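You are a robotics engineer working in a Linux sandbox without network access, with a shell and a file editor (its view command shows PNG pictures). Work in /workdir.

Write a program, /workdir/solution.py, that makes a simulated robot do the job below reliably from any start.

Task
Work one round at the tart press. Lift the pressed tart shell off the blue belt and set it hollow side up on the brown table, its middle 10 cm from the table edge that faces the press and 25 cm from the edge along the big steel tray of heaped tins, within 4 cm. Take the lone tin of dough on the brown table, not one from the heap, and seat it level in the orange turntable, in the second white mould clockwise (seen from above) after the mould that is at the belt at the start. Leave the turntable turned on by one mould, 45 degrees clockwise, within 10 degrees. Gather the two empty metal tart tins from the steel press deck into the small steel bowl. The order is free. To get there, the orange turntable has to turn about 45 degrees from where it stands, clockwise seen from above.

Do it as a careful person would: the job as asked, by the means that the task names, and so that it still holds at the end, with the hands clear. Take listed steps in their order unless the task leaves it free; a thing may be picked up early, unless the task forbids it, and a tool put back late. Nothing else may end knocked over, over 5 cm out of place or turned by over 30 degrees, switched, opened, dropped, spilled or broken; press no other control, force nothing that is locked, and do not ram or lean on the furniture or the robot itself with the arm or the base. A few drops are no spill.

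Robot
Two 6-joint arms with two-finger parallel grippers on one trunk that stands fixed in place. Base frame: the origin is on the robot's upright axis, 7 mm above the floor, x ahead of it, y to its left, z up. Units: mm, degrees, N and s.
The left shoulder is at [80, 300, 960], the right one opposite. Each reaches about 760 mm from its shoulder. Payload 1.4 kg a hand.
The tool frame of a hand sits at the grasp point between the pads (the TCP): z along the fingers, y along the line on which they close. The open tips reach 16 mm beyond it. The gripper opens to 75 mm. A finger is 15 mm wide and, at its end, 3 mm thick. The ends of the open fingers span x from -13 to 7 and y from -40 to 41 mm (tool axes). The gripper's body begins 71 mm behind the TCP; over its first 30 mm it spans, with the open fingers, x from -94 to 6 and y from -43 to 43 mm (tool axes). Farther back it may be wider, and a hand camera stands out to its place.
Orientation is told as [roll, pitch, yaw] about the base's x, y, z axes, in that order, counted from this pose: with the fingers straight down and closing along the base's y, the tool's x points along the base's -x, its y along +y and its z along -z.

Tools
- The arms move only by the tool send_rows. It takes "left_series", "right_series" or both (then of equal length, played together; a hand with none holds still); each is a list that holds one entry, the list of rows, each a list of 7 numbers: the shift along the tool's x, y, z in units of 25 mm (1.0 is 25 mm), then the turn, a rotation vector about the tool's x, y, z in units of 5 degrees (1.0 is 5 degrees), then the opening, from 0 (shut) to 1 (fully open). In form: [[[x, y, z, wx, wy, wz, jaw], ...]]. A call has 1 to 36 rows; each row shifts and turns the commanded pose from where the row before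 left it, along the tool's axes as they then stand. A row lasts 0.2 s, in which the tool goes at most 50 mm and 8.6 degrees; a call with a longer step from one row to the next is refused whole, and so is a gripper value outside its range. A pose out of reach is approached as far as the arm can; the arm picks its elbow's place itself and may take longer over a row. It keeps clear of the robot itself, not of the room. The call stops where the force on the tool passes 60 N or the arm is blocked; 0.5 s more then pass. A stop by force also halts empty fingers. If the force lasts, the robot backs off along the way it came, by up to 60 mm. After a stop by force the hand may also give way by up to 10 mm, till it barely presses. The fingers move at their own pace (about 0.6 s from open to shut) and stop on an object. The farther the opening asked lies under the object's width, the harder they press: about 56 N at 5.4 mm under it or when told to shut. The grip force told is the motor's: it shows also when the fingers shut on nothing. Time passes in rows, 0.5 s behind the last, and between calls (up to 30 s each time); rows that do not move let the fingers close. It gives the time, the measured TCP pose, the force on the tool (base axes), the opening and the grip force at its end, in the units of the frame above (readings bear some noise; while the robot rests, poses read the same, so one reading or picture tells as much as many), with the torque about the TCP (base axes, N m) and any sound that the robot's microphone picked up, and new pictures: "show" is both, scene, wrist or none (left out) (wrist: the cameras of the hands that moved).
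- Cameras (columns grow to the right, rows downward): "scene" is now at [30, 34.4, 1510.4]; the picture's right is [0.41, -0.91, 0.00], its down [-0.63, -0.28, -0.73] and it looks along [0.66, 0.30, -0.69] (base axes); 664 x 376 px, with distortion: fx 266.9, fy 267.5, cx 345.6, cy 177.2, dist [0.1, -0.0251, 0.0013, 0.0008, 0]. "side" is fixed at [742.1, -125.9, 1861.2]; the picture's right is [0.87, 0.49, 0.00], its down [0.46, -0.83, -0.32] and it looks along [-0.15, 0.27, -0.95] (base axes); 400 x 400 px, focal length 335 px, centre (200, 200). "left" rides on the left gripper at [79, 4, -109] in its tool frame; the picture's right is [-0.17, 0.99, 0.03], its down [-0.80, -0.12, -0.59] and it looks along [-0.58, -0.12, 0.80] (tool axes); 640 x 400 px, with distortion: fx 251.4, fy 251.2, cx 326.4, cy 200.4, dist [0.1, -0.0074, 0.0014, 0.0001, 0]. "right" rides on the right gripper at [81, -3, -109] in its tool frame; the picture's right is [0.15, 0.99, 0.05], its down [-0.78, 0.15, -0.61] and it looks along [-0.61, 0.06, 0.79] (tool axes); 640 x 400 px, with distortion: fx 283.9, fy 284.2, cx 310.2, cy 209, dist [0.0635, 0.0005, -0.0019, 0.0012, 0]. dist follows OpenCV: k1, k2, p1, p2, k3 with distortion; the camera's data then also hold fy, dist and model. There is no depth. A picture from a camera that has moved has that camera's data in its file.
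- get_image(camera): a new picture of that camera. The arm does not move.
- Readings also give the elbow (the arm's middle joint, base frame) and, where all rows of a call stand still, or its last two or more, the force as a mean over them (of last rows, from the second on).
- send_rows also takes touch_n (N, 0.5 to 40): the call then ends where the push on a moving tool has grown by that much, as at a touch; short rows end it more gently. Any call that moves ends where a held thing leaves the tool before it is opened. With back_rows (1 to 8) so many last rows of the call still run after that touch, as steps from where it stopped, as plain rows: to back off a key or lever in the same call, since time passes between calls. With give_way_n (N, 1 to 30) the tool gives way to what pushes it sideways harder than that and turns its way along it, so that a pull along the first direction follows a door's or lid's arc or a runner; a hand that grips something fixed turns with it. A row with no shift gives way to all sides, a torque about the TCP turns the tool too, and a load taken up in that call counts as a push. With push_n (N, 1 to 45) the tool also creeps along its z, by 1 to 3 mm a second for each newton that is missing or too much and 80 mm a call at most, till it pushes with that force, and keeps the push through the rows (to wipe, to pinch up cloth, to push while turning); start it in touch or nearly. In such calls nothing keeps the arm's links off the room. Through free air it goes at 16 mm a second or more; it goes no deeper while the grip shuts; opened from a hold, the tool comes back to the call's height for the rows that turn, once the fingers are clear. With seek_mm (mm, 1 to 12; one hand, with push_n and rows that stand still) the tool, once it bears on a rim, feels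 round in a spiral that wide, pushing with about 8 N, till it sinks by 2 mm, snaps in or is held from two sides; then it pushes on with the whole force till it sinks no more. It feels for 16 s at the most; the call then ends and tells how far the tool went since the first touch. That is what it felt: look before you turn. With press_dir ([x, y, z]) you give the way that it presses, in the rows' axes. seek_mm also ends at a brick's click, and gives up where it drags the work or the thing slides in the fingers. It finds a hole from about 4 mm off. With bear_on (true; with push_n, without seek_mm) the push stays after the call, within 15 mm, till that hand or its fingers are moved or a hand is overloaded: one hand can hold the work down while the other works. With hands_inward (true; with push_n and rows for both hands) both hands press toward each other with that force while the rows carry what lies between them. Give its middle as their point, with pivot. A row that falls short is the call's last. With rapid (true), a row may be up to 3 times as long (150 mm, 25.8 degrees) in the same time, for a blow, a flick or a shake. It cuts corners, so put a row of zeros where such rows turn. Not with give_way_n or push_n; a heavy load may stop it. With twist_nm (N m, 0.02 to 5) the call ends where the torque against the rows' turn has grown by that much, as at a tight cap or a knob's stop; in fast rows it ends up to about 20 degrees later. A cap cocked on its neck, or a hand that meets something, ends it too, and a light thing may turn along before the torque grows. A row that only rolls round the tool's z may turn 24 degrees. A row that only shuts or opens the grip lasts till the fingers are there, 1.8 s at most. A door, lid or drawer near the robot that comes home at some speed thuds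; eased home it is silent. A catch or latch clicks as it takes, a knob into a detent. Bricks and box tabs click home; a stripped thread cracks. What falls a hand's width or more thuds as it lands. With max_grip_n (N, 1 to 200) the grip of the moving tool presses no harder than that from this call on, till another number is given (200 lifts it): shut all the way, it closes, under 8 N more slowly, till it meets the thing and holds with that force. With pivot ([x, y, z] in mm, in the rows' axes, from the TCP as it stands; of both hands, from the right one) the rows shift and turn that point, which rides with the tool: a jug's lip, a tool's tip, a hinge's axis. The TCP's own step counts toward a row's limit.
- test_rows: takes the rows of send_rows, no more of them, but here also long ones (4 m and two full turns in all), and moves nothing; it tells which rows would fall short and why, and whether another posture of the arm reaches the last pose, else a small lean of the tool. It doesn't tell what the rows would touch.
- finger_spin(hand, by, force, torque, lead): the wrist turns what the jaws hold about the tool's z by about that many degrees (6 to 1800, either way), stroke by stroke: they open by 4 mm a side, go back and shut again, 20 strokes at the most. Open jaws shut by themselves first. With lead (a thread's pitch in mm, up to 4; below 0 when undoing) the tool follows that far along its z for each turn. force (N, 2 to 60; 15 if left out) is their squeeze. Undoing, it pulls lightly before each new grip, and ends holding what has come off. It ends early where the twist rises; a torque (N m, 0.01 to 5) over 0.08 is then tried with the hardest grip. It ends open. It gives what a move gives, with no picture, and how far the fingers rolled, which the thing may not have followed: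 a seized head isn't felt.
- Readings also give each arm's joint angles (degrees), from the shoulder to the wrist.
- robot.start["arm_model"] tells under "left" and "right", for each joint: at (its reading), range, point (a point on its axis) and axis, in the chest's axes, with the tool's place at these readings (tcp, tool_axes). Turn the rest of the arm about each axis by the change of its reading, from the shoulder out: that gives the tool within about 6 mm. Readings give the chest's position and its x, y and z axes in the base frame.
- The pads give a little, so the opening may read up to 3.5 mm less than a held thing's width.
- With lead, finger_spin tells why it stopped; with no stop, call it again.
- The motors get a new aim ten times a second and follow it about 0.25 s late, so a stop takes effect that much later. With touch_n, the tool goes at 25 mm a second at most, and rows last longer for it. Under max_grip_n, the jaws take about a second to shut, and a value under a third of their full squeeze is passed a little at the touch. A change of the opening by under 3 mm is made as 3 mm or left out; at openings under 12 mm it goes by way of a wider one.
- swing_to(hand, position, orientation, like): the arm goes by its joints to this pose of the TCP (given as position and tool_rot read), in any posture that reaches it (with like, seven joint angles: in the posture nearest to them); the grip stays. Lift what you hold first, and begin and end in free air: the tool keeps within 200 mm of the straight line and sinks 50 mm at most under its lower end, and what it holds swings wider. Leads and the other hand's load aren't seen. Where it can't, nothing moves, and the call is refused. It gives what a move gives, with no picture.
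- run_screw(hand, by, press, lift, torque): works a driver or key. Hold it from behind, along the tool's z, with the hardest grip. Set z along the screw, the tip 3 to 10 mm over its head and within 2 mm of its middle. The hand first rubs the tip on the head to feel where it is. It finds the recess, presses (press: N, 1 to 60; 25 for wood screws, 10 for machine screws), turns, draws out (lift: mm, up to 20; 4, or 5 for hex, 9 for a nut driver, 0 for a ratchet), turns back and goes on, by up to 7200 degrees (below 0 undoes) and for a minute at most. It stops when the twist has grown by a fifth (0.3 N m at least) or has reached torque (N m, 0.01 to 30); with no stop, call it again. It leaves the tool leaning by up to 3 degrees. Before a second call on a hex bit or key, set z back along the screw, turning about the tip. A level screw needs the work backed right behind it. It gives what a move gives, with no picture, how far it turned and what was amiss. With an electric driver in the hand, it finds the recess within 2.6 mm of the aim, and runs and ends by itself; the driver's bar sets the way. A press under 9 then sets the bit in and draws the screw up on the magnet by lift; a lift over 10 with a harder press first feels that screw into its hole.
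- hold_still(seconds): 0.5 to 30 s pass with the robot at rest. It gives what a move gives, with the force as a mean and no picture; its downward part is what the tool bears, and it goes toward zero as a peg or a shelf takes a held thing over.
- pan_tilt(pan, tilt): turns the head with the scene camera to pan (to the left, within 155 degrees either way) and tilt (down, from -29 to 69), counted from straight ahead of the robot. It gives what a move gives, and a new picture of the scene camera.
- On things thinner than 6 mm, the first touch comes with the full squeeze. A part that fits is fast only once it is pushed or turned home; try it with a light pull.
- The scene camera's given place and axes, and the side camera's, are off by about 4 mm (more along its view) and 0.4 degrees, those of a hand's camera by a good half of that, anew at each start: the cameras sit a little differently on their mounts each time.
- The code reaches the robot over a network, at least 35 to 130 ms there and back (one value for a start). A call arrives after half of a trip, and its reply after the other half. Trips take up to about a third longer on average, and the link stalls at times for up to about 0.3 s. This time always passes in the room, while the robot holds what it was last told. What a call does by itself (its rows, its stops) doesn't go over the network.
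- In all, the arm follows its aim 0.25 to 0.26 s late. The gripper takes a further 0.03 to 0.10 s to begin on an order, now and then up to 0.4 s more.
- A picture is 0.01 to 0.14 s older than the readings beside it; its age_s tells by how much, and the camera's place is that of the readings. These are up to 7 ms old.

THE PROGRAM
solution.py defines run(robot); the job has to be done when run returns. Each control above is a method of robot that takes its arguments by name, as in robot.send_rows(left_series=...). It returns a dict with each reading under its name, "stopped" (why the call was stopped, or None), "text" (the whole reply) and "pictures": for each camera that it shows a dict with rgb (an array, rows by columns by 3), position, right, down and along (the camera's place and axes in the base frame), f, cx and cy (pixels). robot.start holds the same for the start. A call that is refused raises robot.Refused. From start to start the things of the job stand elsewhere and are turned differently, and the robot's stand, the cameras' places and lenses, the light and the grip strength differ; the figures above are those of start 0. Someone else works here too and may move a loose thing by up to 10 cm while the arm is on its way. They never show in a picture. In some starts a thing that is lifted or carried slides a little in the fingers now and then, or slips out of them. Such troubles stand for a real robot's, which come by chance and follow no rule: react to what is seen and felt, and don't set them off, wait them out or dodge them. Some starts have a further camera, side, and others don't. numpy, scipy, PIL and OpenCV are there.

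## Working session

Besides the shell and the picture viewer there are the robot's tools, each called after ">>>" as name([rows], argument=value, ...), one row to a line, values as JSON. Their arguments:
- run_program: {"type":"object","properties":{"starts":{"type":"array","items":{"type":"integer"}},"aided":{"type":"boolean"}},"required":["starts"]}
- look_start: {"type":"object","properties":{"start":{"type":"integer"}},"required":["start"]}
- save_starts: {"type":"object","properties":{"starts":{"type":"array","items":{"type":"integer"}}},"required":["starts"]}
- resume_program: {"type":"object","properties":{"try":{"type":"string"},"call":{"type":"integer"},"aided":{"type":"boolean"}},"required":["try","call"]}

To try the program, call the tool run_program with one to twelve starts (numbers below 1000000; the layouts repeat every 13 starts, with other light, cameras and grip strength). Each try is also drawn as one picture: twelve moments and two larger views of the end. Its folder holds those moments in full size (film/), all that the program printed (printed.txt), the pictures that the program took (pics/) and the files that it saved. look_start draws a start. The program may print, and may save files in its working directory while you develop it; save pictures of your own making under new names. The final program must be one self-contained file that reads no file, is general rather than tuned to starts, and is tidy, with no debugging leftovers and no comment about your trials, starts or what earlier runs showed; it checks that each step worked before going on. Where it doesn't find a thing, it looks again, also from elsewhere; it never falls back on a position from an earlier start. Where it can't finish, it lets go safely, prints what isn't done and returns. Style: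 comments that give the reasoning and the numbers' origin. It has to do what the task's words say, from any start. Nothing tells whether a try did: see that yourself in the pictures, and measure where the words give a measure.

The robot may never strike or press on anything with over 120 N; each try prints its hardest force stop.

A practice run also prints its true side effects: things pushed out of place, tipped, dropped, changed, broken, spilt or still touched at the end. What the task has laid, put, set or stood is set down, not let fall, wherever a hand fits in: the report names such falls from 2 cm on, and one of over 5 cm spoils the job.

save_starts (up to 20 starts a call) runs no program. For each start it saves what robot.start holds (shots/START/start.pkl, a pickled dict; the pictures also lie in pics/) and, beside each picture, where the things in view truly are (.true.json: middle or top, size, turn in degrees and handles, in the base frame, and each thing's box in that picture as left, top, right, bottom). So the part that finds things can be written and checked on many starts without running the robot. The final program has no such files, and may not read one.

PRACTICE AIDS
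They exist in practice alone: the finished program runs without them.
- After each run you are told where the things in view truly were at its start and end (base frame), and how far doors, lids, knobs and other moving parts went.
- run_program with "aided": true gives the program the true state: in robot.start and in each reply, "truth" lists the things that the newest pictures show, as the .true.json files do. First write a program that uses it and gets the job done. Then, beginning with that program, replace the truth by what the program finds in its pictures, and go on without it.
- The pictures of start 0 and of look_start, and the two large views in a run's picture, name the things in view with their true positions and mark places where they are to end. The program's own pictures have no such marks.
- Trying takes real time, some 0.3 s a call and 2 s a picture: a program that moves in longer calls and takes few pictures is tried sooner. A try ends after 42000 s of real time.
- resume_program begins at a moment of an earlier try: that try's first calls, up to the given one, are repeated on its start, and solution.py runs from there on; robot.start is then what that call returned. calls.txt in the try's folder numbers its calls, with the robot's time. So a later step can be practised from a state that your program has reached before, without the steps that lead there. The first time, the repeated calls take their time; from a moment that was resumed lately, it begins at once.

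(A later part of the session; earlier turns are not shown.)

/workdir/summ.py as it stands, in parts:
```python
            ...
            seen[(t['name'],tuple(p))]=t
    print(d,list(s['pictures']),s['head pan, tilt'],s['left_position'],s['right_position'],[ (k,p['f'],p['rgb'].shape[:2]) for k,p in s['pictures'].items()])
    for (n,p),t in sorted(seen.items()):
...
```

>>> run_program(starts=[0], aided=true)

```text
start 0: the program ran to its end; ended at 76 s after 44 calls; force stops 0; side effects: none; picture: runs/002_start0/film.png
truly, at the start (base frame, mm): tart shell middle [767.0, 242.0, 859.0], turned -144.0 degrees; brown table top [718.0, -60.0, 793.0], turned -138.0 degrees; tin of dough middle [645.0, 74.0, 801.0], turned -23.0 degrees; front mould top [428.0, 435.0, 851.0], turned -138.0 degrees; orange turntable middle [523.0, 531.0, 834.0], turned to -0.0 degrees (shut 0.0, open 360.0); browned tart tin middle [484.0, 299.0, 800.0], turned 138.0 degrees; small steel bowl middle [590.0, -85.0, 824.0], turned -45.0 degrees; browned tart tin middle [600.0, 309.0, 800.0], turned -139.0 degrees; tin of dough middle [430.0, -332.0, 849.0], turned -56.0 degrees; tin of dough middle [381.0, -267.0, 841.0], turned -106.0 degrees; tin of dough middle [396.0, -274.0, 816.0], turned 4.0 degrees; tin of dough middle [358.0, -328.0, 826.0], turned 87.0 degrees; tin of dough middle [437.0, -345.0, 835.0], turned 85.0 degrees; tin of dough middle [439.0, -317.0, 820.0], turned 151.0 degrees; tin of dough middle [367.0, -318.0, 806.0], turned -145.0 degrees; tin of dough middle [441.0, -320.0, 806.0], turned -128.0 degrees
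truly, at the end (base frame, mm): tart shell middle [767.0, 242.0, 859.0], turned -144.0 degrees; brown table top [718.0, -60.0, 793.0], turned -138.0 degrees; tin of dough middle [652.0, 82.0, 801.0], turned -11.0 degrees; front mould top [428.0, 435.0, 851.0], turned -138.0 degrees; orange turntable middle [523.0, 531.0, 834.0], turned to -0.0 degrees (shut 0.0, open 360.0); browned tart tin middle [484.0, 299.0, 800.0], turned 138.0 degrees; small steel bowl middle [590.0, -85.0, 824.0], turned -45.0 degrees; browned tart tin middle [600.0, 309.0, 800.0], turned -139.0 degrees; tin of dough middle [324.0, -287.0, 827.0], turned 48.0 degrees; tin of dough middle [381.0, -267.0, 841.0], turned -106.0 degrees; tin of dough middle [358.0, -328.0, 826.0], turned 87.0 degrees; tin of dough middle [312.0, -370.0, 820.0], turned 135.0 degrees; tin of dough middle [287.0, -189.0, 835.0], turned 172.0 degrees; tin of dough middle [274.0, -258.0, 811.0], turned 117.0 degrees; tin of dough middle [354.0, -236.0, 821.0], turned -57.0 degrees; tin of dough middle [252.0, -239.0, 817.0], turned -75.0 degrees
truly, parts that move: orange turntable turns from 0 (shut) to 360 (open) degrees: -0 at the start, -0 to -0 on the way, -0 at the end; third ejector pin slides from 0 (shut) to 14 (open) mm: -0 at the start, -0 to -0 on the way, -0 at the end; second ejector pin slides from 0 (shut) to 14 (open) mm: -0 at the start, -0 to -0 on the way, -0 at the end; fourth ejector pin slides from 0 (shut) to 14 (open) mm: -0 at the start, -0 to -0 on the way, -0 at the end; first ejector pin slides from 0 (shut) to 14 (open) mm: -0 at the start, -0 to -0 on the way, -0 at the end
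F [ 8.7  0.9 -2.1] w 75.0 0.1 
16 tin flat l t 18.3 cmd [464. 299. 830.] err [-1.1  0.4 -4.4] [-0.2  0.9 -0.2] F [ 3.8  0.3 -2.4] w 75.0 0.0 
17  l t 19.9 cmd [484. 299. 930.] err [-1.9  1.5 -0.1] [-0.1 -0.2  0. ] F [-8.1 -0.4 -1.9] w 75.0 0.0 
18 dough hi l t 23.0 cmd [645.  74. 901.] err [0.3 0.3 7.3] [-0.4 -0.7  0.7] F [-13.2   5.7  -2.6] w 75.0 0.1 
19 dough lo l t 24.2 cmd [625.  82. 831.] err [-1.   4.7 -5.9] [0.1 0.5 0.7] F [ 6.6 -2.4  0.6] w 75.0 0.0 
20 dough flat l t 25.4 cmd [595.  94. 816.] err [10.6 -0.7  7.1] [-1.1 -2.5  0.6] F [ 0.9 -0.7  1.2] w 75.0 0.1 
21  l t 27.2 cmd [595.  94. 951.] err [ -1.1   2.9 -11.7] [0.2 1.1 0.5] F [-3.2  0.4 -2.6] w 75.0 0.1 
22 shell hi l t 29.5 cmd [717. 242. 949.] err [ 0.9 -3.1  9.8] [-0.2 -1.2 -0.5] F [ 2.  -0.4  0.5] w 75.0 0.1 
23 shell lo l t 30.7 cmd [717. 246. 884.] err [-0.1  6.  -3.7] [0.4 0.3 0.7] F [12.3 -0.3  0.4] w 75.0 0.1 
24  l t 32.5 cmd [ 667.  242. 1009.] err [  1.6  -0.5 -11.3] [ 0.1  0.9 -0. ] F [-0.9  0.  -3.1] w 75.0 0.0 
25 bowl hi r t 35.5 cmd [570. -85. 954.] err [ -2.2  -3.  -18.7] [ 0.2 -0.1 -0.4] F [1.1 0.8 0.5] w 75.0 0.0 
26  r t 38.3 cmd [ 400. -250. 1080.] err [  2.    0.9 -25.5] [-0.1 -0.2 -0.3] F [5.3 1.9 2.8] w 75.0 0.0 
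27 g1 l t 41.4 cmd [ 420.  150. 1150.] err [2.  1.8 0.5] [-0.1 -0.   0. ] F [ 3.3 -1.1  3.5] w 75.0 0.1 
28 g2 l t 44.6 cmd [ 420.  150. 1150.] err [ 1.5 -1.  -1. ] [-0.2  0.8  0.2] F [ 2.3 -1.4  3.2] w 75.0 0.0 
29 g3 l t 46.6 cmd [ 420.  150. 1150.] err [ 1.1  0.  -0.7] [-0.   0.4  0.1] F [ 2.3 -1.2  2.8] w 0.0 42.4 
30 g4 l t 49.8 cmd [ 420.  150. 1150.] err [-0.5  0.8  0.6] [ 0.4 -0.2 -0. ] F [-1.5 -0.6 -0.9] w 0.0 41.8 
31  l t 52.3 cmd [400. 120. 980.] err [ 6.8  0.2 -0.6] [-0.7 -2.1 -0.3] F [-7.   4.6 -5.5] w 75.0 0.0 
32 g5 r t 54.7 cmd [ 390.  -30. 1110.] err [ -2.6  -2.1 -24.7] [-0.5 -0.  -0.3] F [-4.3 -2.2 -4.7] w 75.0 0.1 
33  l t 57.9 cmd [400. 120. 980.] err [-0.3 -0.7 -3.8] [ 0.3  0.8 -0.6] F [ 5.9 -2.5  1.5] w 75.0 0.1 
35  l t 60.0 cmd [400. 120. 980.] err [ 0.5 -1.6 -3.6] [ 0.2  0.6 -0.4] F [ 3.2 -1.5  1.1] w 0.0 38.9 
37  r t 63.2 cmd [ 300. -300. 1050.] err [  1.9   2.2 -22.1] [ 0.2 -1.3  0.8] F [-2.8  0.6 -1.3] w 75.0 0.0 
38  l t 66.0 cmd [ 300.  300. 1050.] err [ 2.5 -0.3 -1.3] [ 0.4 -0.  -0. ] F [ 4.4 -0.4  3. ] w 75.0 0.1 
39  l t 68.6 cmd [ 200.  520. 1050.] err [ 1.3 -1.8  0.4] [ 0.1  0.  -0.5] F [-0.7 -3.2 -3.3] w 75.0 0.0 
40  l t 71.1 cmd [   0.  560. 1050.] err [ 2.5 -1.2  1.2] [ 0.2  0.1 -0.4] F [ 1.4 -3.6 -1.3] w 75.0 0.1
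```

```bash
cd /workdir; ls runs runs/002_start0 ; ls runs/002_start0/pics | head -8; head -42 runs/002_start0/printed.txt | cut -c1-200; head -5 runs/002_start0/calls.txt | cut -c1-200
cat > mon.py <<'E'
import pickle,sys,cv2,numpy as np
def load(run): return pickle.load(open(f'{run}/log.pkl','rb'))
def grid(ims,cols,scale=1):
    h=max(i.shape[0] for i in ims);w=max(i.shape[1] for i in ims)
    ims=[cv2.copyMakeBorder(i,0,h-i.shape[0],0,w-i.shape[1],0) for i in ims]
    while len(ims)%cols: ims.append(ims[0]*0)
    g=np.vstack([np.hstack(ims[i:i+cols]) for i in range(0,len(ims),cols)])
    return cv2.resize(g,None,fx=scale,fy=scale,interpolation=cv2.INTER_AREA if scale<1 else cv2.INTER_CUBIC)
if __name__=='__main__':
    L=load(sys.argv[1]); cols=int(sys.argv[2]); sc=float(sys.argv[3]); ims=[]
    items=sys.argv[4:] or [f'{i}:{c}' for i,r in enumerate(L) if i for c in r.get('pictures',{})]
    for it in items:
        i,c=it.split(':'); r=L[int(i)]
        c={'l':'left','r':'right','s':'scene','d':'side'}.get(c,c)
        im=r['pictures'][c]['rgb'][:,:,::-1].copy(); cv2.putText(im,f"{i} {r['tag']}",(5,20),0,0.7,(0,255,0),2); ims.append(im)
    cv2.imwrite('tmp/a.png',grid(ims,cols,sc))
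E
python3 mon.py runs/002_start0 3 1 12:l 13:l 14:l 15:l 16:l 18:l 19:l 20:l 22:l 23:l 25:r 18:s
```

```text
runs:
002_start0

runs/002_start0:
calls.txt
film
film.png
log.pkl
pics
printed.txt
solution.py
000_left.json
000_left.png
000_right.json
000_right.png
000_scene.json
000_scene.png
000_side.json
000_side.png
1  l t 1.4 cmd [398.7 299.2 985.6] err [-0.4 -0.9 -3.5] [ 0.   0.7 -0.1] F [-4.9  0.4 -4. ] w 75.0 0.1 
time: 1.4
left_position: [398.3, 298.3, 982.1]
left_tool_rot: [0.5, 0.2, -0.7]
left_wrist_force: [-4.9, 0.4, -4.0]
left_ft_torque: [-0.01, -0.08, -0.02]
left_grip_width: 75.0
left_grasp_force: 0.1
left_joint angles: [0.5, 25.1, 0.0, 73.5, 81.7, 90.5, -0.2]
left_elbow: [192.0, 299.0, 1198.8]
right_position: [397.9, -300.8, 884.1]
right_tool_rot: [-0.4, -0.3, 0.3]
right_wrist_force: [-0.4, 0.4, 0.9]
right_ft_torque: [0.0, -0.01, 0.02]
right_grip_width: 75.0
right_grasp_force: 0.0
right_joint angles: [0.1, 26.8, 0.0, 93.4, 59.6, 90.4, -0.2]
right_elbow: [199.1, -300.1, 1196.0]
left joints allow a turn about the tool's z of: [120.0, -120.0]
chest position: [-0.1, 0.1, 960.0]
chest axes: [[1.0, 0.0, 0.0], [0.0, 1.0, 0.0], [0.0, 0.0, 1.0]]
head pan, tilt: [24.4, 43.5]
2  l t 2.2 cmd [398.7 299.2 985.6] err [-0.5 -0.4 -3.2] [ 0.   0.6 -0.1] F [-0.5 -0.4 -1.8] w 75.0 0.1 
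3  l t 3.1 cmd [398.7 301.2 985.6] err [-0.5 -1.5 -3.2] [ 0.   0.7 -0.1] F [-5.2 -0.4 -2.5] w 75.0 0.0 
4  l t 3.9 cmd [398.7 303.2 985.6] err [ 0.1 -1.4 -3.2] [0.  0.6 0. ] F [ 2.3 -0.5  0.6] w 75.0 0.1 
5  l t 4.7 cmd [398.7 305.2 985.6] err [-0.2 -1.6 -2.8] [0.  0.6 0.1] F [ 1.4 -1.1 -0.4] w 75.0 0.1 
6  l t 5.5 cmd [398.7 303.2 985.6] err [-0.2  0.  -2.8] [0.  0.6 0. ] F [ 0.4 -0.6 -0.4] w 75.0 0.0 
7  l t 6.4 cmd [398.7 301.2 985.6] err [-0.3  0.7 -3. ] [ 0.   0.6 -0.1] F [4.  0.6 0.6] w 75.0 0.0 
8  l t 7.2 cmd [398.7 299.2 985.6] err [ 0.   1.9 -3.2] [ 0.   0.5 -0.1] F [4.4 0.3 1.4] w 75.0 0.0 
9  l t 8.0 cmd [398.7 297.2 985.6] err [-0.4  1.4 -3.2] [ 0.   0.6 -0.1] F [-1.8  0.6 -1.1] w 75.0 0.1 
10  l t 8.8 cmd [398.7 295.2 985.6] err [-0.3  1.3 -3. ] [ 0.   0.6 -0.1] F [ 3.6 -0.4  0.5] w 75.0 0.1 
11  r t 10.6 cmd [ 397.9 -300.9 1034.1] err [  1.7  -0.2 -22.9] [ 0.  -1.1  0. ] F [-2.6 -0.5 -1.5] w 75.0 0.2 
12 mould hi l t 12.4 cmd [428. 435. 961.] err [-0.7 -0.7  1.2] [ 0.4 -0.4 -0.5] F [-9.4 -4.1 -3.1] w 75.0 0.0 
13 mould lo l t 13.7 cmd [428. 435. 901.] err [-0.2  0.3  0.8] [ 0.2  0.1 -0.5] F [3.4 1.8 1.4] w 75.0 0.0 
14 tin hi l t 15.5 cmd [484. 299. 930.] err [ 2.8 -0.4  2. ] [ 0.  -0.8  0.2] F [-11.7  -0.2  -4.8] w 75.0 0.0 
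15 tin lo l t 16.9 cmd [484. 299. 850.] err [-2.1 -0.3 -5.2] [-0.1  1.  -0.1] F [ 8.7  0.9 -2.1] w 75.0 0.1 
16 tin flat l t 18.3 cmd [464. 299. 830.] err [-1.1  0.4 -4.4] [-0.2  0.9 -0.2] F [ 3.8  0.3 -2.4] w 75.0 0.0 
17  l t 19.9 cmd [484. 299. 930.] err [-1.9  1.5 -0.1] [-0.1 -0.2  0. ] F [-8.1 -0.4 -1.9] w 75.0 0.0 
18 dough hi l t 23.0 cmd [645.  74. 901.] err [0.3 0.3 7.3] [-0.4 -0.7  0.7] F [-13.2   5.7  -2.6] w 75.0 0.1 
19 dough lo l t 24.2 cmd [625.  82. 831.] err [-1.   4.7 -5.9] [0.1 0.5 0.7] F [ 6.6 -2.4  0.6] w 75.0 0.0 
20 dough flat l t 25.4 cmd [595.  94. 816.] err [10.6 -0.7  7.1] [-1.1 -2.5  0.6] F [ 0.9 -0.7  1.2] w 75.0 0.1 
21  l t 27.2 cmd [595.  94. 951.] err [ -1.1   2.9 -11.7] [0.2 1.1 0.5] F [-3.2  0.4 -2.6] w 75.0 0.1 
1 1.4 s send_rows
2 2.2 s send_rows
3 3.1 s send_rows
4 3.9 s send_rows
5 4.7 s send_rows
```

View /workdir/tmp/a.png

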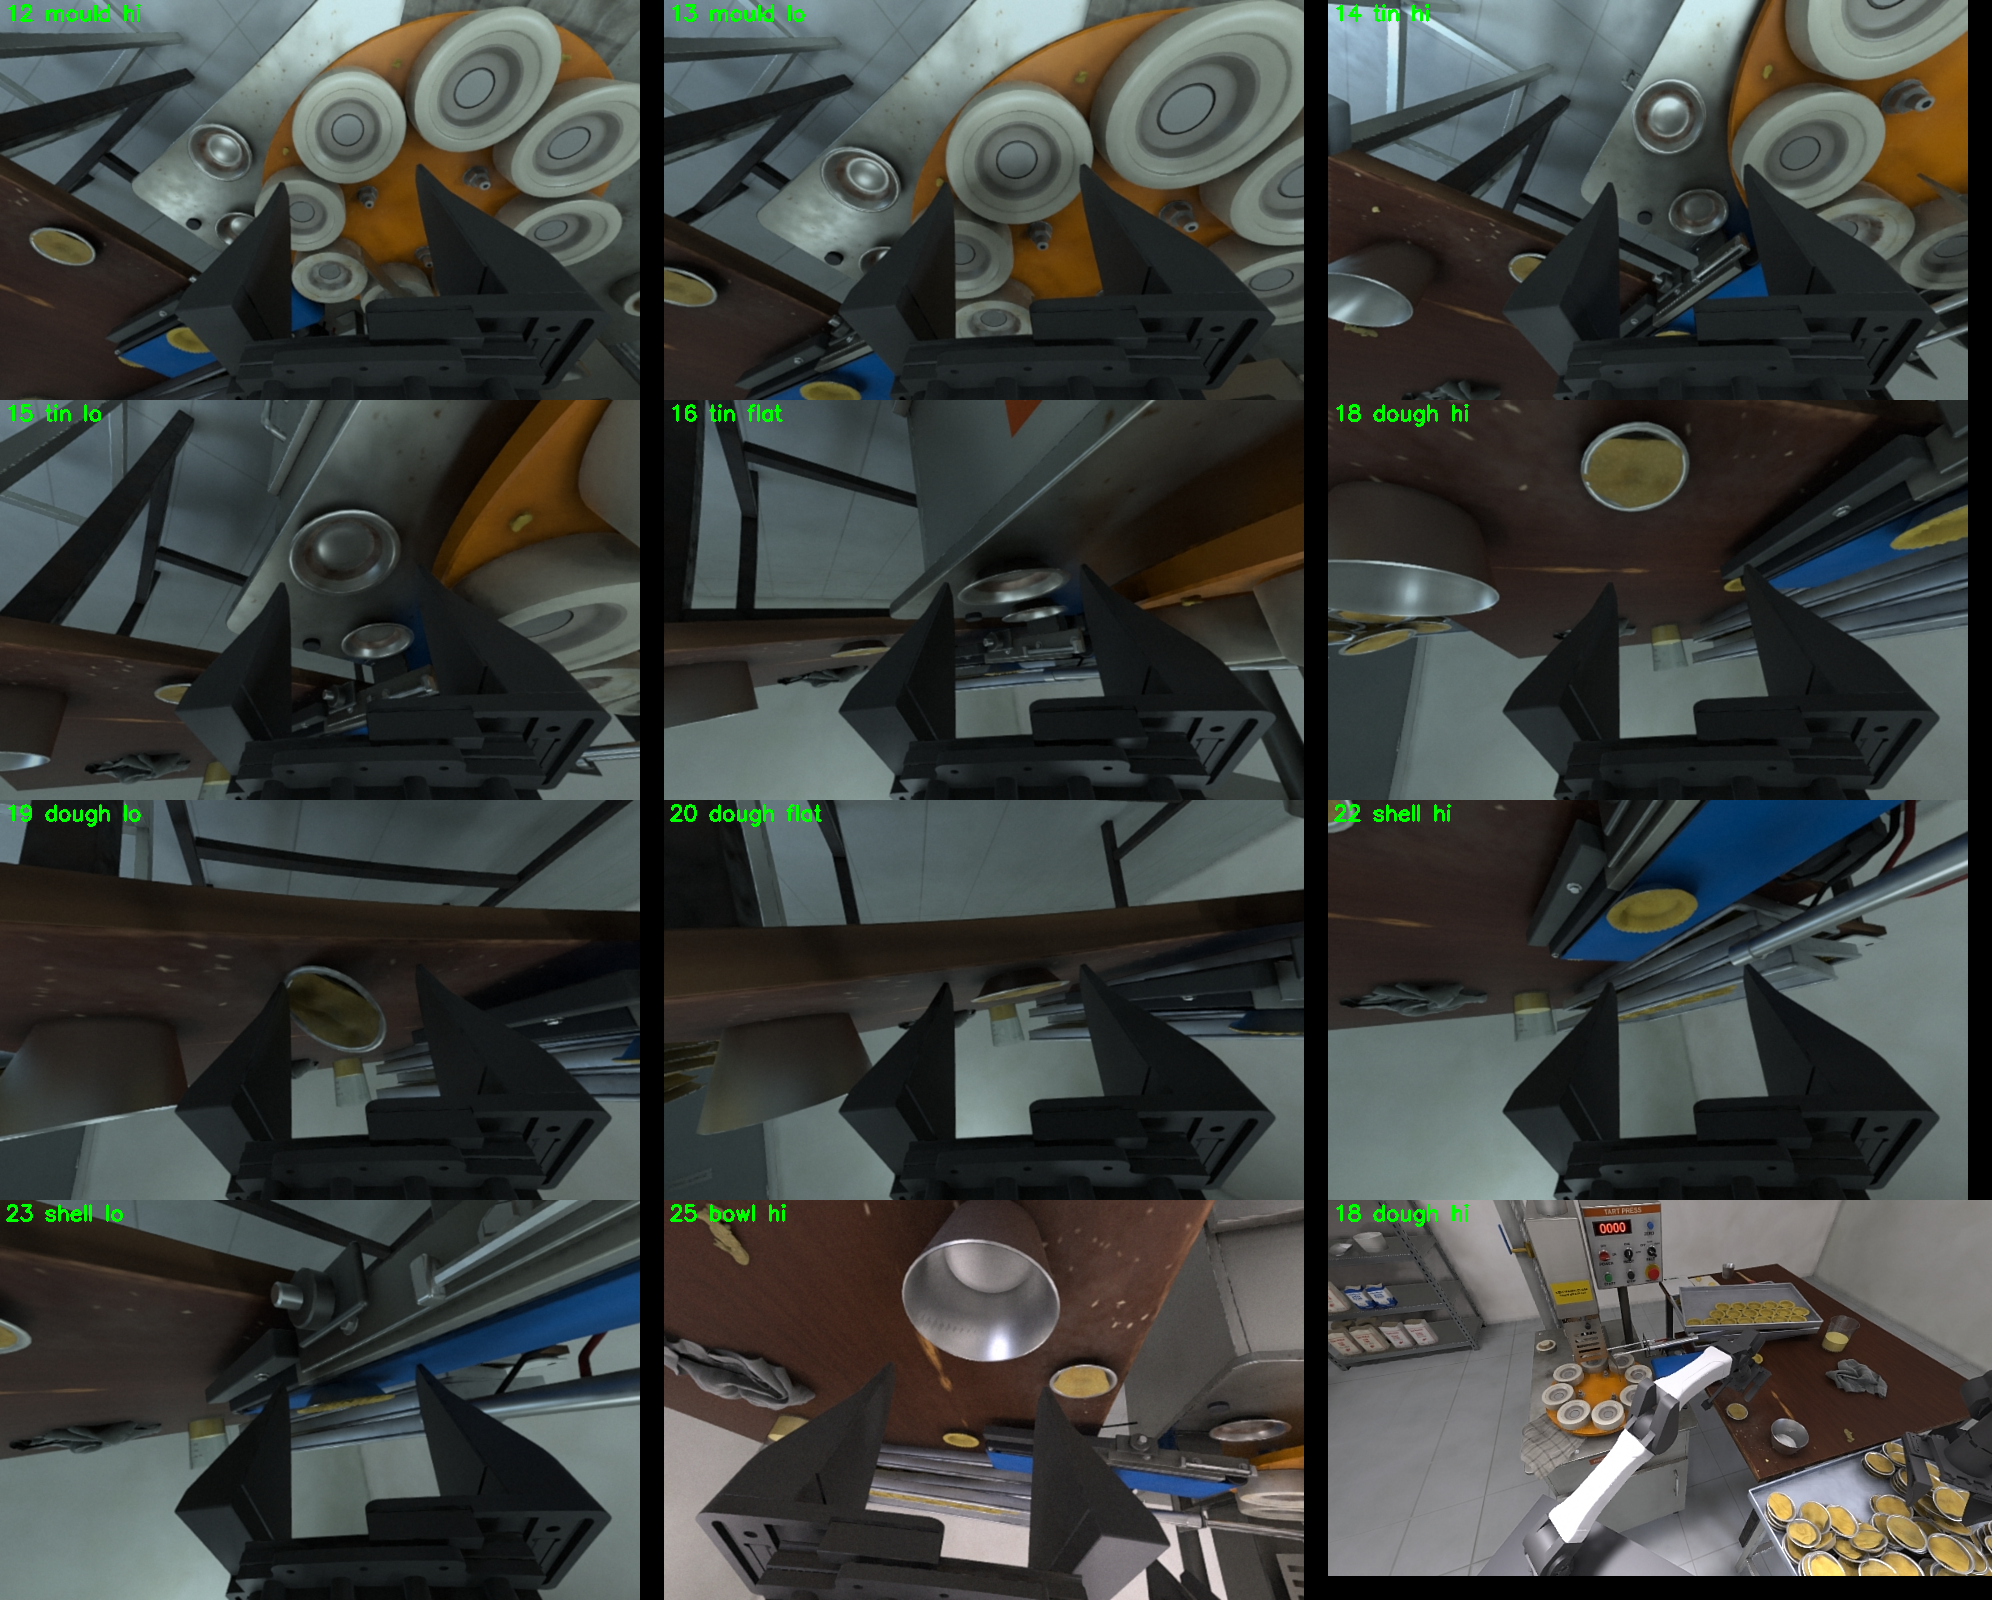

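```bash
cd /workdir; python3 mon.py runs/002_start0 3 1 27:s 28:s 29:s 32:r 34:r 36:r 29:l 41:s 42:s
```

```text
(no output)
```

View /workdir/tmp/a.png

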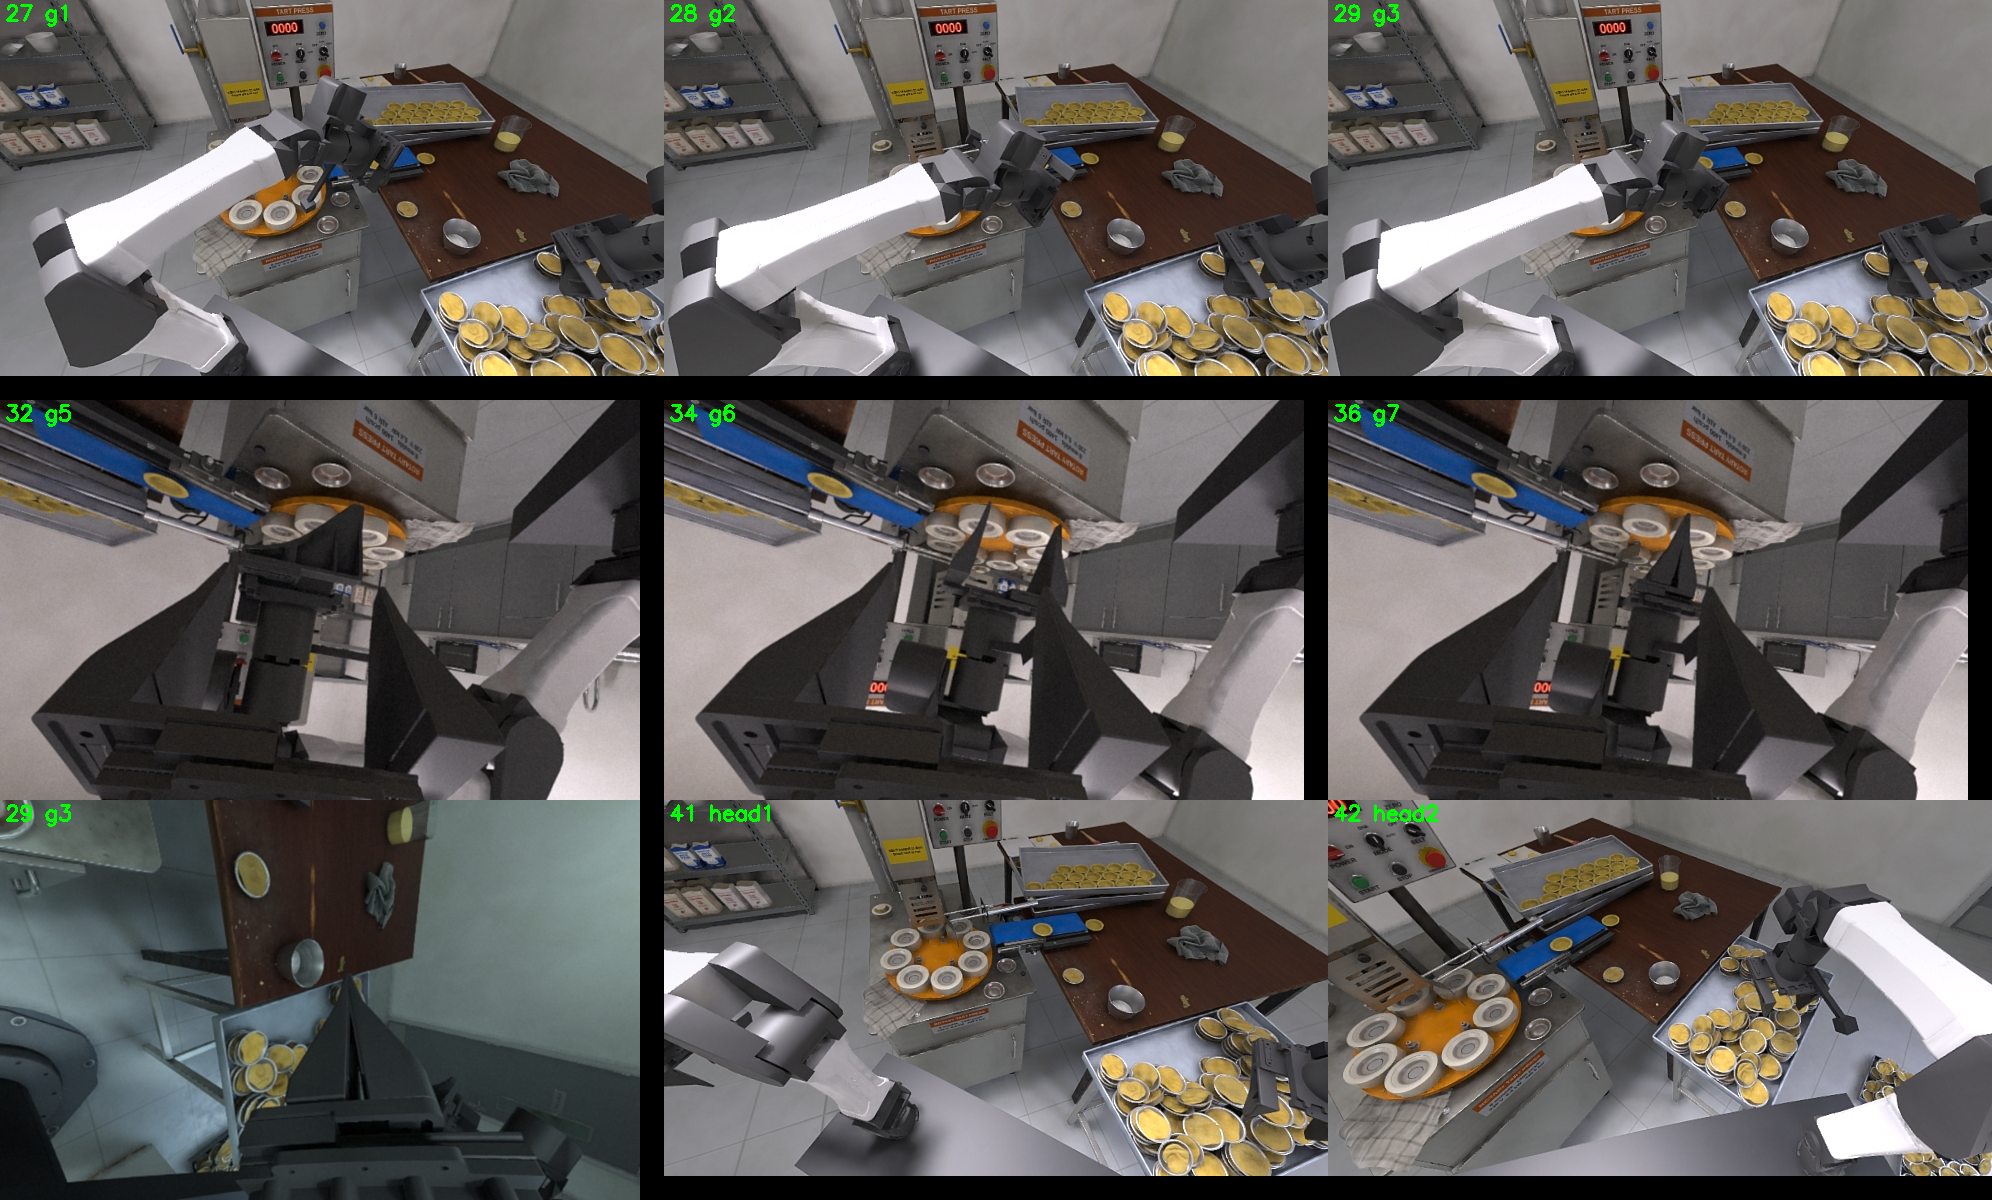

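```bash
cd /workdir
cat > vis0.py <<'E'
import numpy as np, cv2
from scipy.spatial.transform import Rotation as Rot
class Cam:
    def __init__(s,pic):
        s.rgb=pic['rgb']; s.p=np.array(pic['position'],float); R=np.array([pic['right'],pic['down'],pic['along']],float).T
        s.R=Rot.from_matrix(R).as_matrix()
        s.f=np.array([pic['f'],pic.get('fy',pic['f'])]); s.c=np.array([pic['cx'],pic['cy']]); s.d=np.array(pic.get('dist',np.zeros(5)),float)
    def px(s,P,p=None,R=None):
        X=(np.asarray(P,float)-(s.p if p is None else p))@(s.R if R is None else R)
        z=np.maximum(X[...,2],1e-3); x=X[...,0]/z; y=X[...,1]/z; r=np.minimum(x*x+y*y,3); k1,k2,p1,p2,k3=s.d
        g=1+r*(k1+r*(k2+r*k3))
        return np.stack([x*g+2*p1*x*y+p2*(r+2*x*x),y*g+p1*(r+2*y*y)+2*p2*x*y],-1)*s.f+s.c
    def rays(s,uv):
        K=np.array([[s.f[0],0,s.c[0]],[0,s.f[1],s.c[1]],[0,0,1]])
        n=cv2.undistortPointsIter(np.asarray(uv,float).reshape(-1,1,2),K,s.d,None,None,(3,40,1e-6)).reshape(-1,2)
        v=np.c_[n,np.ones(len(n))]; return v/np.linalg.norm(v,axis=1)[:,None]
    def onplane(s,uv,z):
        v=s.rays(uv)@s.R.T; return s.p+v*((z-s.p[2])/v[:,2])[:,None]
def ring(c,r,n=60):
    a=np.arange(n)*2*np.pi/n; return np.array(c,float)+r*np.c_[np.cos(a),np.sin(a),0*a]
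def draw(im,uv,col,sc=1):
    for u in uv:
        if np.all(np.abs(u)<3000): cv2.circle(im,tuple(np.round((u+.5)*sc-.5).astype(int)),1 if sc>1 else 0,col,-1)
E
cat > t1.py <<'E'
from vis0 import *; from mon import *
L=load('runs/002_start0')
print(L[12]['truth'])
T=np.array([523,531.]); ms=[T+135*np.array([np.cos(a),np.sin(a)]) for a in np.radians(-134.7+45*np.arange(8))]
C=[([*m,851],50) for m in ms]+[([*m,841],15) for m in ms]+[([484,299,807],35),([600,309,807],35),([645,74,807],35),([590,-85,854],50),([767,242,866],35)]
ims=[]
for i,c in [(12,'left'),(14,'left'),(18,'left'),(22,'left'),(25,'right'),(41,'scene')]:
    cam=Cam(L[i]['pictures'][c]); im=cam.rgb[:,:,::-1].copy()
    for cc,r in C: draw(im,cam.px(ring(cc,r,120)),(0,0,255))
    ims.append(im)
cv2.imwrite('tmp/a.png',grid(ims,3))
E
python3 t1.py
```

```text
[{'name': 'tart shell', 'centre': [767.0, 242.0, 859.0], 'size': [68.0, 71.0, 14.0], 'yaw': -144.0, 'tilt': 3, 'foot_top_z': [850.0, 868.0]}, {'name': 'brown table', 'top': [718.0, -60.0, 793.0], 'size': [340.0, 340.0], 'yaw': -138.0}, {'name': 'tin of dough', 'centre': [645.0, 74.0, 801.0], 'size': [70.0, 71.0, 14.0], 'yaw': -23.0, 'tilt': 0, 'foot_top_z': [793.0, 808.0]}, {'name': 'front mould', 'top': [428.0, 435.0, 851.0], 'size': [74.0, 74.0], 'yaw': -138.0}, {'name': 'orange turntable', 'centre': [523.0, 531.0, 834.0], 'moves': 'turns', 'axis': [0.0, 0.0, -1.0], 'pivot': [523.0, 531.0, 823.0], 'now': -0.0, 'shut_open': [0.0, 360.0]}, {'name': 'browned tart tin', 'centre': [484.0, 299.0, 800.0], 'size': [68.0, 71.0, 13.0], 'yaw': 138.0, 'tilt': 0, 'foot_top_z': [793.0, 807.0]}, {'name': 'small steel bowl', 'centre': [590.0, -85.0, 824.0], 'size': [100.0, 98.0, 61.0], 'yaw': -45.0, 'tilt': 0, 'foot_top_z': [793.0, 854.0]}, {'name': 'browned tart tin',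 'centre': [600.0, 309.0, 800.0], 'size': [68.0, 71.0, 13.0], 'yaw': -139.0, 'tilt': 0, 'foot_top_z': [793.0, 807.0]}, {'name': 'third ejector pin', 'centre': [428.0, 435.0, 839.0], 'moves': 'slides', 'axis': [0.0, 0.0, 1.0], 'now': -0.0, 'shut_open': [0.0, 14.0]}, {'name': 'dough crumb', 'centre': [460.0, 377.0, 833.0], 'size': [9.0, 8.0, 4.0], 'yaw': -138.0, 'tilt': 0, 'foot_top_z': [831.0, 836.0]}, {'name': 'dough crumb', 'centre': [375.0, 469.0, 834.0], 'size': [8.0, 6.0, 5.0], 'yaw': -88.0, 'tilt': 0, 'foot_top_z': [831.0, 836.0]}, {'name': 'second ejector pin', 'centre': [523.0, 396.0, 839.0], 'moves': 'slides', 'axis': [0.0, 0.0, 1.0], 'now': -0.0, 'shut_open': [0.0, 14.0]}, {'name': 'fourth ejector pin', 'centre': [388.0, 530.0, 839.0], 'moves': 'slides', 'axis': [0.0, 0.0, 1.0], 'now': -0.0, 'shut_open': [0.0, 14.0]}, {'name': 'tin of dough', 'centre': [430.0, -332.0, 849.0], 'size': [70.0, 71.0, 14.0], 'yaw': -56.0, 'tilt': 0, 'foot_top_z': [842.0, 857.0]}, {'name': 'tin of dough', 'centre': [381.0, -267.0, 841.0], 'size': [70.0, 71.0, 14.0], 'yaw': -106.0, 'tilt': 53, 'foot_top_z': [803.0, 879.0]}, {'name': 'tin of dough', 'centre': [437.0, -345.0, 835.0], 'size': [70.0, 71.0, 14.0], 'yaw': 85.0, 'tilt': 0, 'foot_top_z': [827.0, 842.0]}]
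```

View /workdir/tmp/a.png

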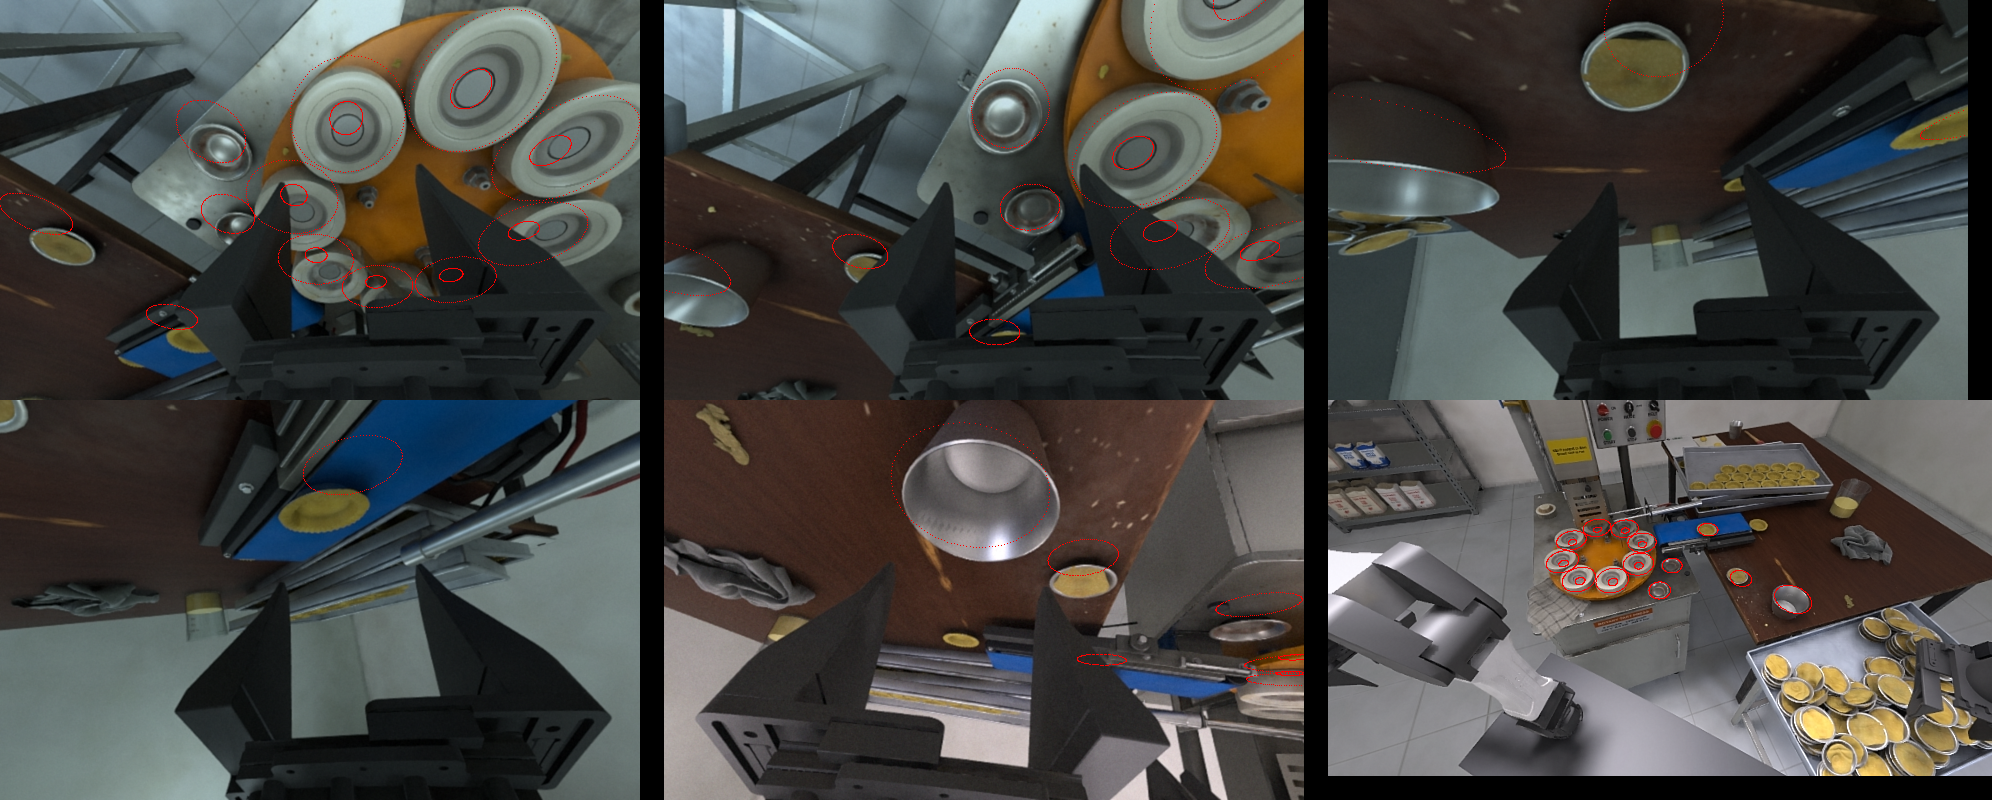

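```bash
cd /workdir; cat >> vis0.py <<'E'
from scipy.optimize import least_squares
from scipy.ndimage import map_coordinates, gaussian_filter
np.set_printoptions(precision=1, suppress=True, linewidth=170)
def samp(im,uv): return map_coordinates(im,[uv[...,1],uv[...,0]],order=1,mode='nearest')
def inside(cam,uv,m=3): return (uv[...,0]>m)&(uv[...,1]>m)&(uv[...,0]<cam.rgb.shape[1]-m)&(uv[...,1]<cam.rgb.shape[0]-m)
def loggray(cam): return np.log(cam.rgb.astype(np.float32).mean(2)+12)
def normals(uv):
    t=np.roll(uv,-1,0)-np.roll(uv,1,0); n=np.c_[t[:,1],-t[:,0]]; n/=np.linalg.norm(n,axis=1)[:,None]+1e-9
    return n*np.sign(np.sum(n*(uv-uv.mean(0))))
def find_ring(cam,ridge,uv,w):
    c=uv.mean(0); best=(-1,)
    g=np.mgrid[-w:w+1,-w:w+1].reshape(2,-1).T
    H,W=ridge.shape
    for s in (.82,.86,.9,.94,.98,1.02,1.07,1.12):
        q=np.round(c+(uv-c)*s).astype(int)[None]+g[:,None]
        v=ridge[np.clip(q[...,1],0,H-1),np.clip(q[...,0],0,W-1)]*inside(cam,q)
        sc=v.mean(1); i=sc.argmax()
        if sc[i]>best[0]: best=(sc[i],c+(uv-c)*s+g[i])
    return best
def snap(im,uv,w,mode):
    n=normals(uv); t=np.arange(-w,w+.01,.25)
    P=uv[:,None]+n[:,None]*t[None,:,None]; f=lambda o:samp(im,P+o*n[:,None])
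    v={'dark':lambda:f(1.5)+f(-1.5)-2*f(0),'bright':lambda:2*f(0)-f(1.5)-f(-1.5),'fall':lambda:f(-.7)-f(.7),'any':lambda:np.abs(f(.7)-f(-.7))}[mode]()
    i=v.argmax(1); k=np.arange(len(uv)); return P[k,i],n,v[k,i]
def manhattan(cam,yaw,R=None,mask=None):
    g=cv2.cvtColor(cam.rgb,cv2.COLOR_RGB2GRAY); g=np.clip(np.sqrt(g/255.)*330-40,0,255).astype(np.uint8)
    seg=cv2.createLineSegmentDetector().detect(g)[0].reshape(-1,2,2)
    ln=np.linalg.norm(seg[:,0]-seg[:,1],axis=1); k=ln>25
    if mask is not None:
        m=seg.mean(1).astype(int); k&=~mask[np.clip(m[:,1],0,399),np.clip(m[:,0],0,639)]
    seg=seg[k]; ln=ln[k]
    a=cam.rays(seg[:,0]); b=cam.rays(seg[:,1]); n=np.cross(a,b); n/=np.linalg.norm(n,axis=1)[:,None]
    A=Rot.from_euler('z',yaw,degrees=True).as_matrix(); nw=n@(cam.R if R is None else R).T
    G=np.mgrid[-10:10.1:1,-10:10.1:1,-10:10.1:1].reshape(3,-1).T
    M=Rot.from_rotvec(G,degrees=True).as_matrix()
    e=np.abs(np.einsum('gij,nj,ik->gnk',M,nw,A,optimize=True)).min(2)
    sc=(np.exp(-(e/.015)**2/2)*ln).sum(1); x=G[sc.argmax()]
    for th in (.03,.02,.015):
        e=np.abs(Rot.from_rotvec(x,degrees=True).apply(nw)@A); j=e.argmin(1); k=e.min(1)<th
        r=least_squares(lambda x:np.sum(Rot.from_rotvec(x,degrees=True).apply(nw[k])*A.T[j[k]],1)*ln[k]/.4,x,loss='cauchy'); x=r.x
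    return x,np.sqrt(np.diag(np.linalg.inv(r.jac.T@r.jac+1e-3*np.eye(3)))),np.bincount(j[k],minlength=3)
E
cat > t2.py <<'E'
from vis0 import *; from mon import *
L=load('runs/002_start0')
T=np.array([523,531.]); ms=[T+135*np.array([np.cos(a),np.sin(a)]) for a in np.radians(-134.8+45*np.arange(8))]
obs=[]
for i in (0,12,13,14):
    cam=Cam(L[i]['pictures']['left']); g=gaussian_filter(loggray(cam),.7)
    ridge=np.minimum(cv2.morphologyEx(g,cv2.MORPH_BLACKHAT,np.ones((5,5))),.15); ridge=gaussian_filter(ridge,.8)
    o=[]
    for m in ms:
        uv=cam.px(ring([*m,841],15,40))
        if not inside(cam,uv).all(): continue
        sc,q=find_ring(cam,ridge,uv,35)
        if sc>.04: p,n,v=snap(g,q,3,'dark'); o.append((m,p,n))
        print(i,round(float(sc),3),q.mean(0))
    obs.append((cam,o))
obs=obs[1:]
def res(x):
    out=[]
    for k,(cam,o) in enumerate(obs):
        d=x[1+6*k:7+6*k]; R=Rot.from_rotvec(d[3:],degrees=True).as_matrix()@cam.R
        for m,p,n in o:
            v=cam.rays(p)@R.T; c=cam.p+d[:3]; X=c+v*((841-c[2])/v[:,2])[:,None]
            out.append((np.linalg.norm(X[:,:2]-m,axis=1)-x[0])*200/np.linalg.norm(X-c,axis=1))
    return np.concatenate(out)
r=least_squares(res,np.r_[15,np.zeros(6*len(obs))],loss='cauchy',f_scale=.3); print(r.x[0],r.x[1:].reshape(-1,6),np.median(np.abs(r.fun)))
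for i,r in enumerate(L):
    for c in ('left','right'):
        if c in r.get('pictures',{}):
            cam=Cam(r['pictures'][c]); print(i,c,r['tag'],*manhattan(cam,-48.0),np.array(r[c+'_joint angles']))
E
python3 t2.py
```

```text
0 0.136 [584.4 152.7]
0 0.046 [495.  283.5]
0 0.088 [512.9 337.5]
0 0.062 [581.8 373.1]
12 0.141 [347.  129.9]
12 0.1 [301.4 211.5]
12 0.07 [341.5 274.6]
12 0.077 [350.3 315.5]
12 0.056 [424.5 261.7]
12 0.116 [550.1 229.5]
12 0.135 [568.7 142.6]
12 0.144 [473.7  88. ]
13 0.14 [352.7 159.5]
13 0.076 [295.9 252.4]
13 0.071 [307.4 295.4]
13 0.066 [377.5 337.8]
13 0.067 [504.9 336. ]
13 0.05 [560.7 243.1]
13 0.144 [521.2 109.7]
14 0.141 [471.4 153.3]
14 0.071 [495.4 199.2]
14 0.057 [624.8 246.4]
13.954012927821568 [[ 2.2  3.5 -6.9  0.5  2.9 -5.5]
 [ 1.5  3.5 -6.9 -0.9 -1.  -0. ]
 [ 2.3  7.6 -6.3  1.3  2.  -5.2]] 1.969567319006181
0 left start [ 1.5  2.6 -6.7] [0.2 0.1 0.1] [18 16 23] [ 0.4 26.6  0.  93.2 59.7 90.5 -0.2]
0 right start [-8.  -2.1 -9.6] [0.3 0.3 0.2] [12  7  3] [ 0.1 26.8  0.  93.4 59.6 90.4 -0.2]
12 left mould hi [ 0.9  3.2 -5.6] [0.3 0.1 0.1] [ 6 10 17] [-20.   38.2   0.   57.6  83.8  90.2  -0.3]
13 left mould lo [ 0.7  3.4 -5.6] [0.2 0.1 0.1] [10  7 18] [-20.   38.6   0.   70.7  70.7  90.2  -0.4]
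14 left tin hi [ 0.8  2.4 -6.3] [0.2 0.2 0.1] [12 21 14] [ 0.1 48.6  0.  46.5 84.1 90.   0.4]
15 left tin lo [ 2.8  3.1 -4.7] [0.2 0.1 0.1] [23 19 13] [ 0.1 30.5  0.  96.8 33.6 90.   0. ]
16 left tin flat [ 4.1  2.9 -2.9] [0.1 0.1 0.1] [21 15 17] [ -0.1  16.5   0.  134.2 -14.9  89.6  -0.1]
18 left dough hi [-2.5 10.1  3.8] [0.2 0.3 0.5] [31 10  2] [21.1 62.4  0.  33.  43.8 90.4  0.6]
19 left dough lo [ 5.2  1.5 -3.1] [0.1 0.1 0.1] [21 25  7] [20.7 56.7  0.  62.2 21.5 90.1  0.2]
20 left dough flat [ 5.4  1.2 -1.9] [0.1 0.1 0.3] [14 18 15] [ 20.7  45.5   0.   94.  -14.2  90.    0.3]
22 left shell hi [3.9 2.  1.6] [0.1 0.1 0.2] [29  6  2] [ 5.3 65.2  0.  21.7 41.9 90.   0.1]
23 left shell lo [ 3.   0.5 -1.4] [0.2 0.1 0.3] [30 18  2] [ 4.3 59.2  0.  51.7 17.4 90.4 -0.1]
25 right bowl hi [-4.9  2.6  8.4] [0.2 0.2 0.5] [27  6 10] [22.7 48.1  0.  49.  52.6 90.4  0.9]
29 left g3 [ 5.8  0.6 -3.1] [0.3 0.2 0.2] [10 11 15] [ 31.3 -17.6   0.  107.7  30.4  95.4 -86.6]
32 right g5 [-5.1 -0.6  4.1] [0.3 0.2 0.6] [23  4 12] [ 31.    5.8   0.   84.5  47.2  61.8 -27.6]Traceback (most recent call last):
  File "/workdir/t2.py", line 29, in <module>
    cam=Cam(r['pictures'][c]); print(i,c,r['tag'],*manhattan(cam,-48.0),np.array(r[c+'_joint angles']))
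                                                                                 ~^^^^^^^^^^^^^^^^^^^
KeyError: 'right_joint angles'
```

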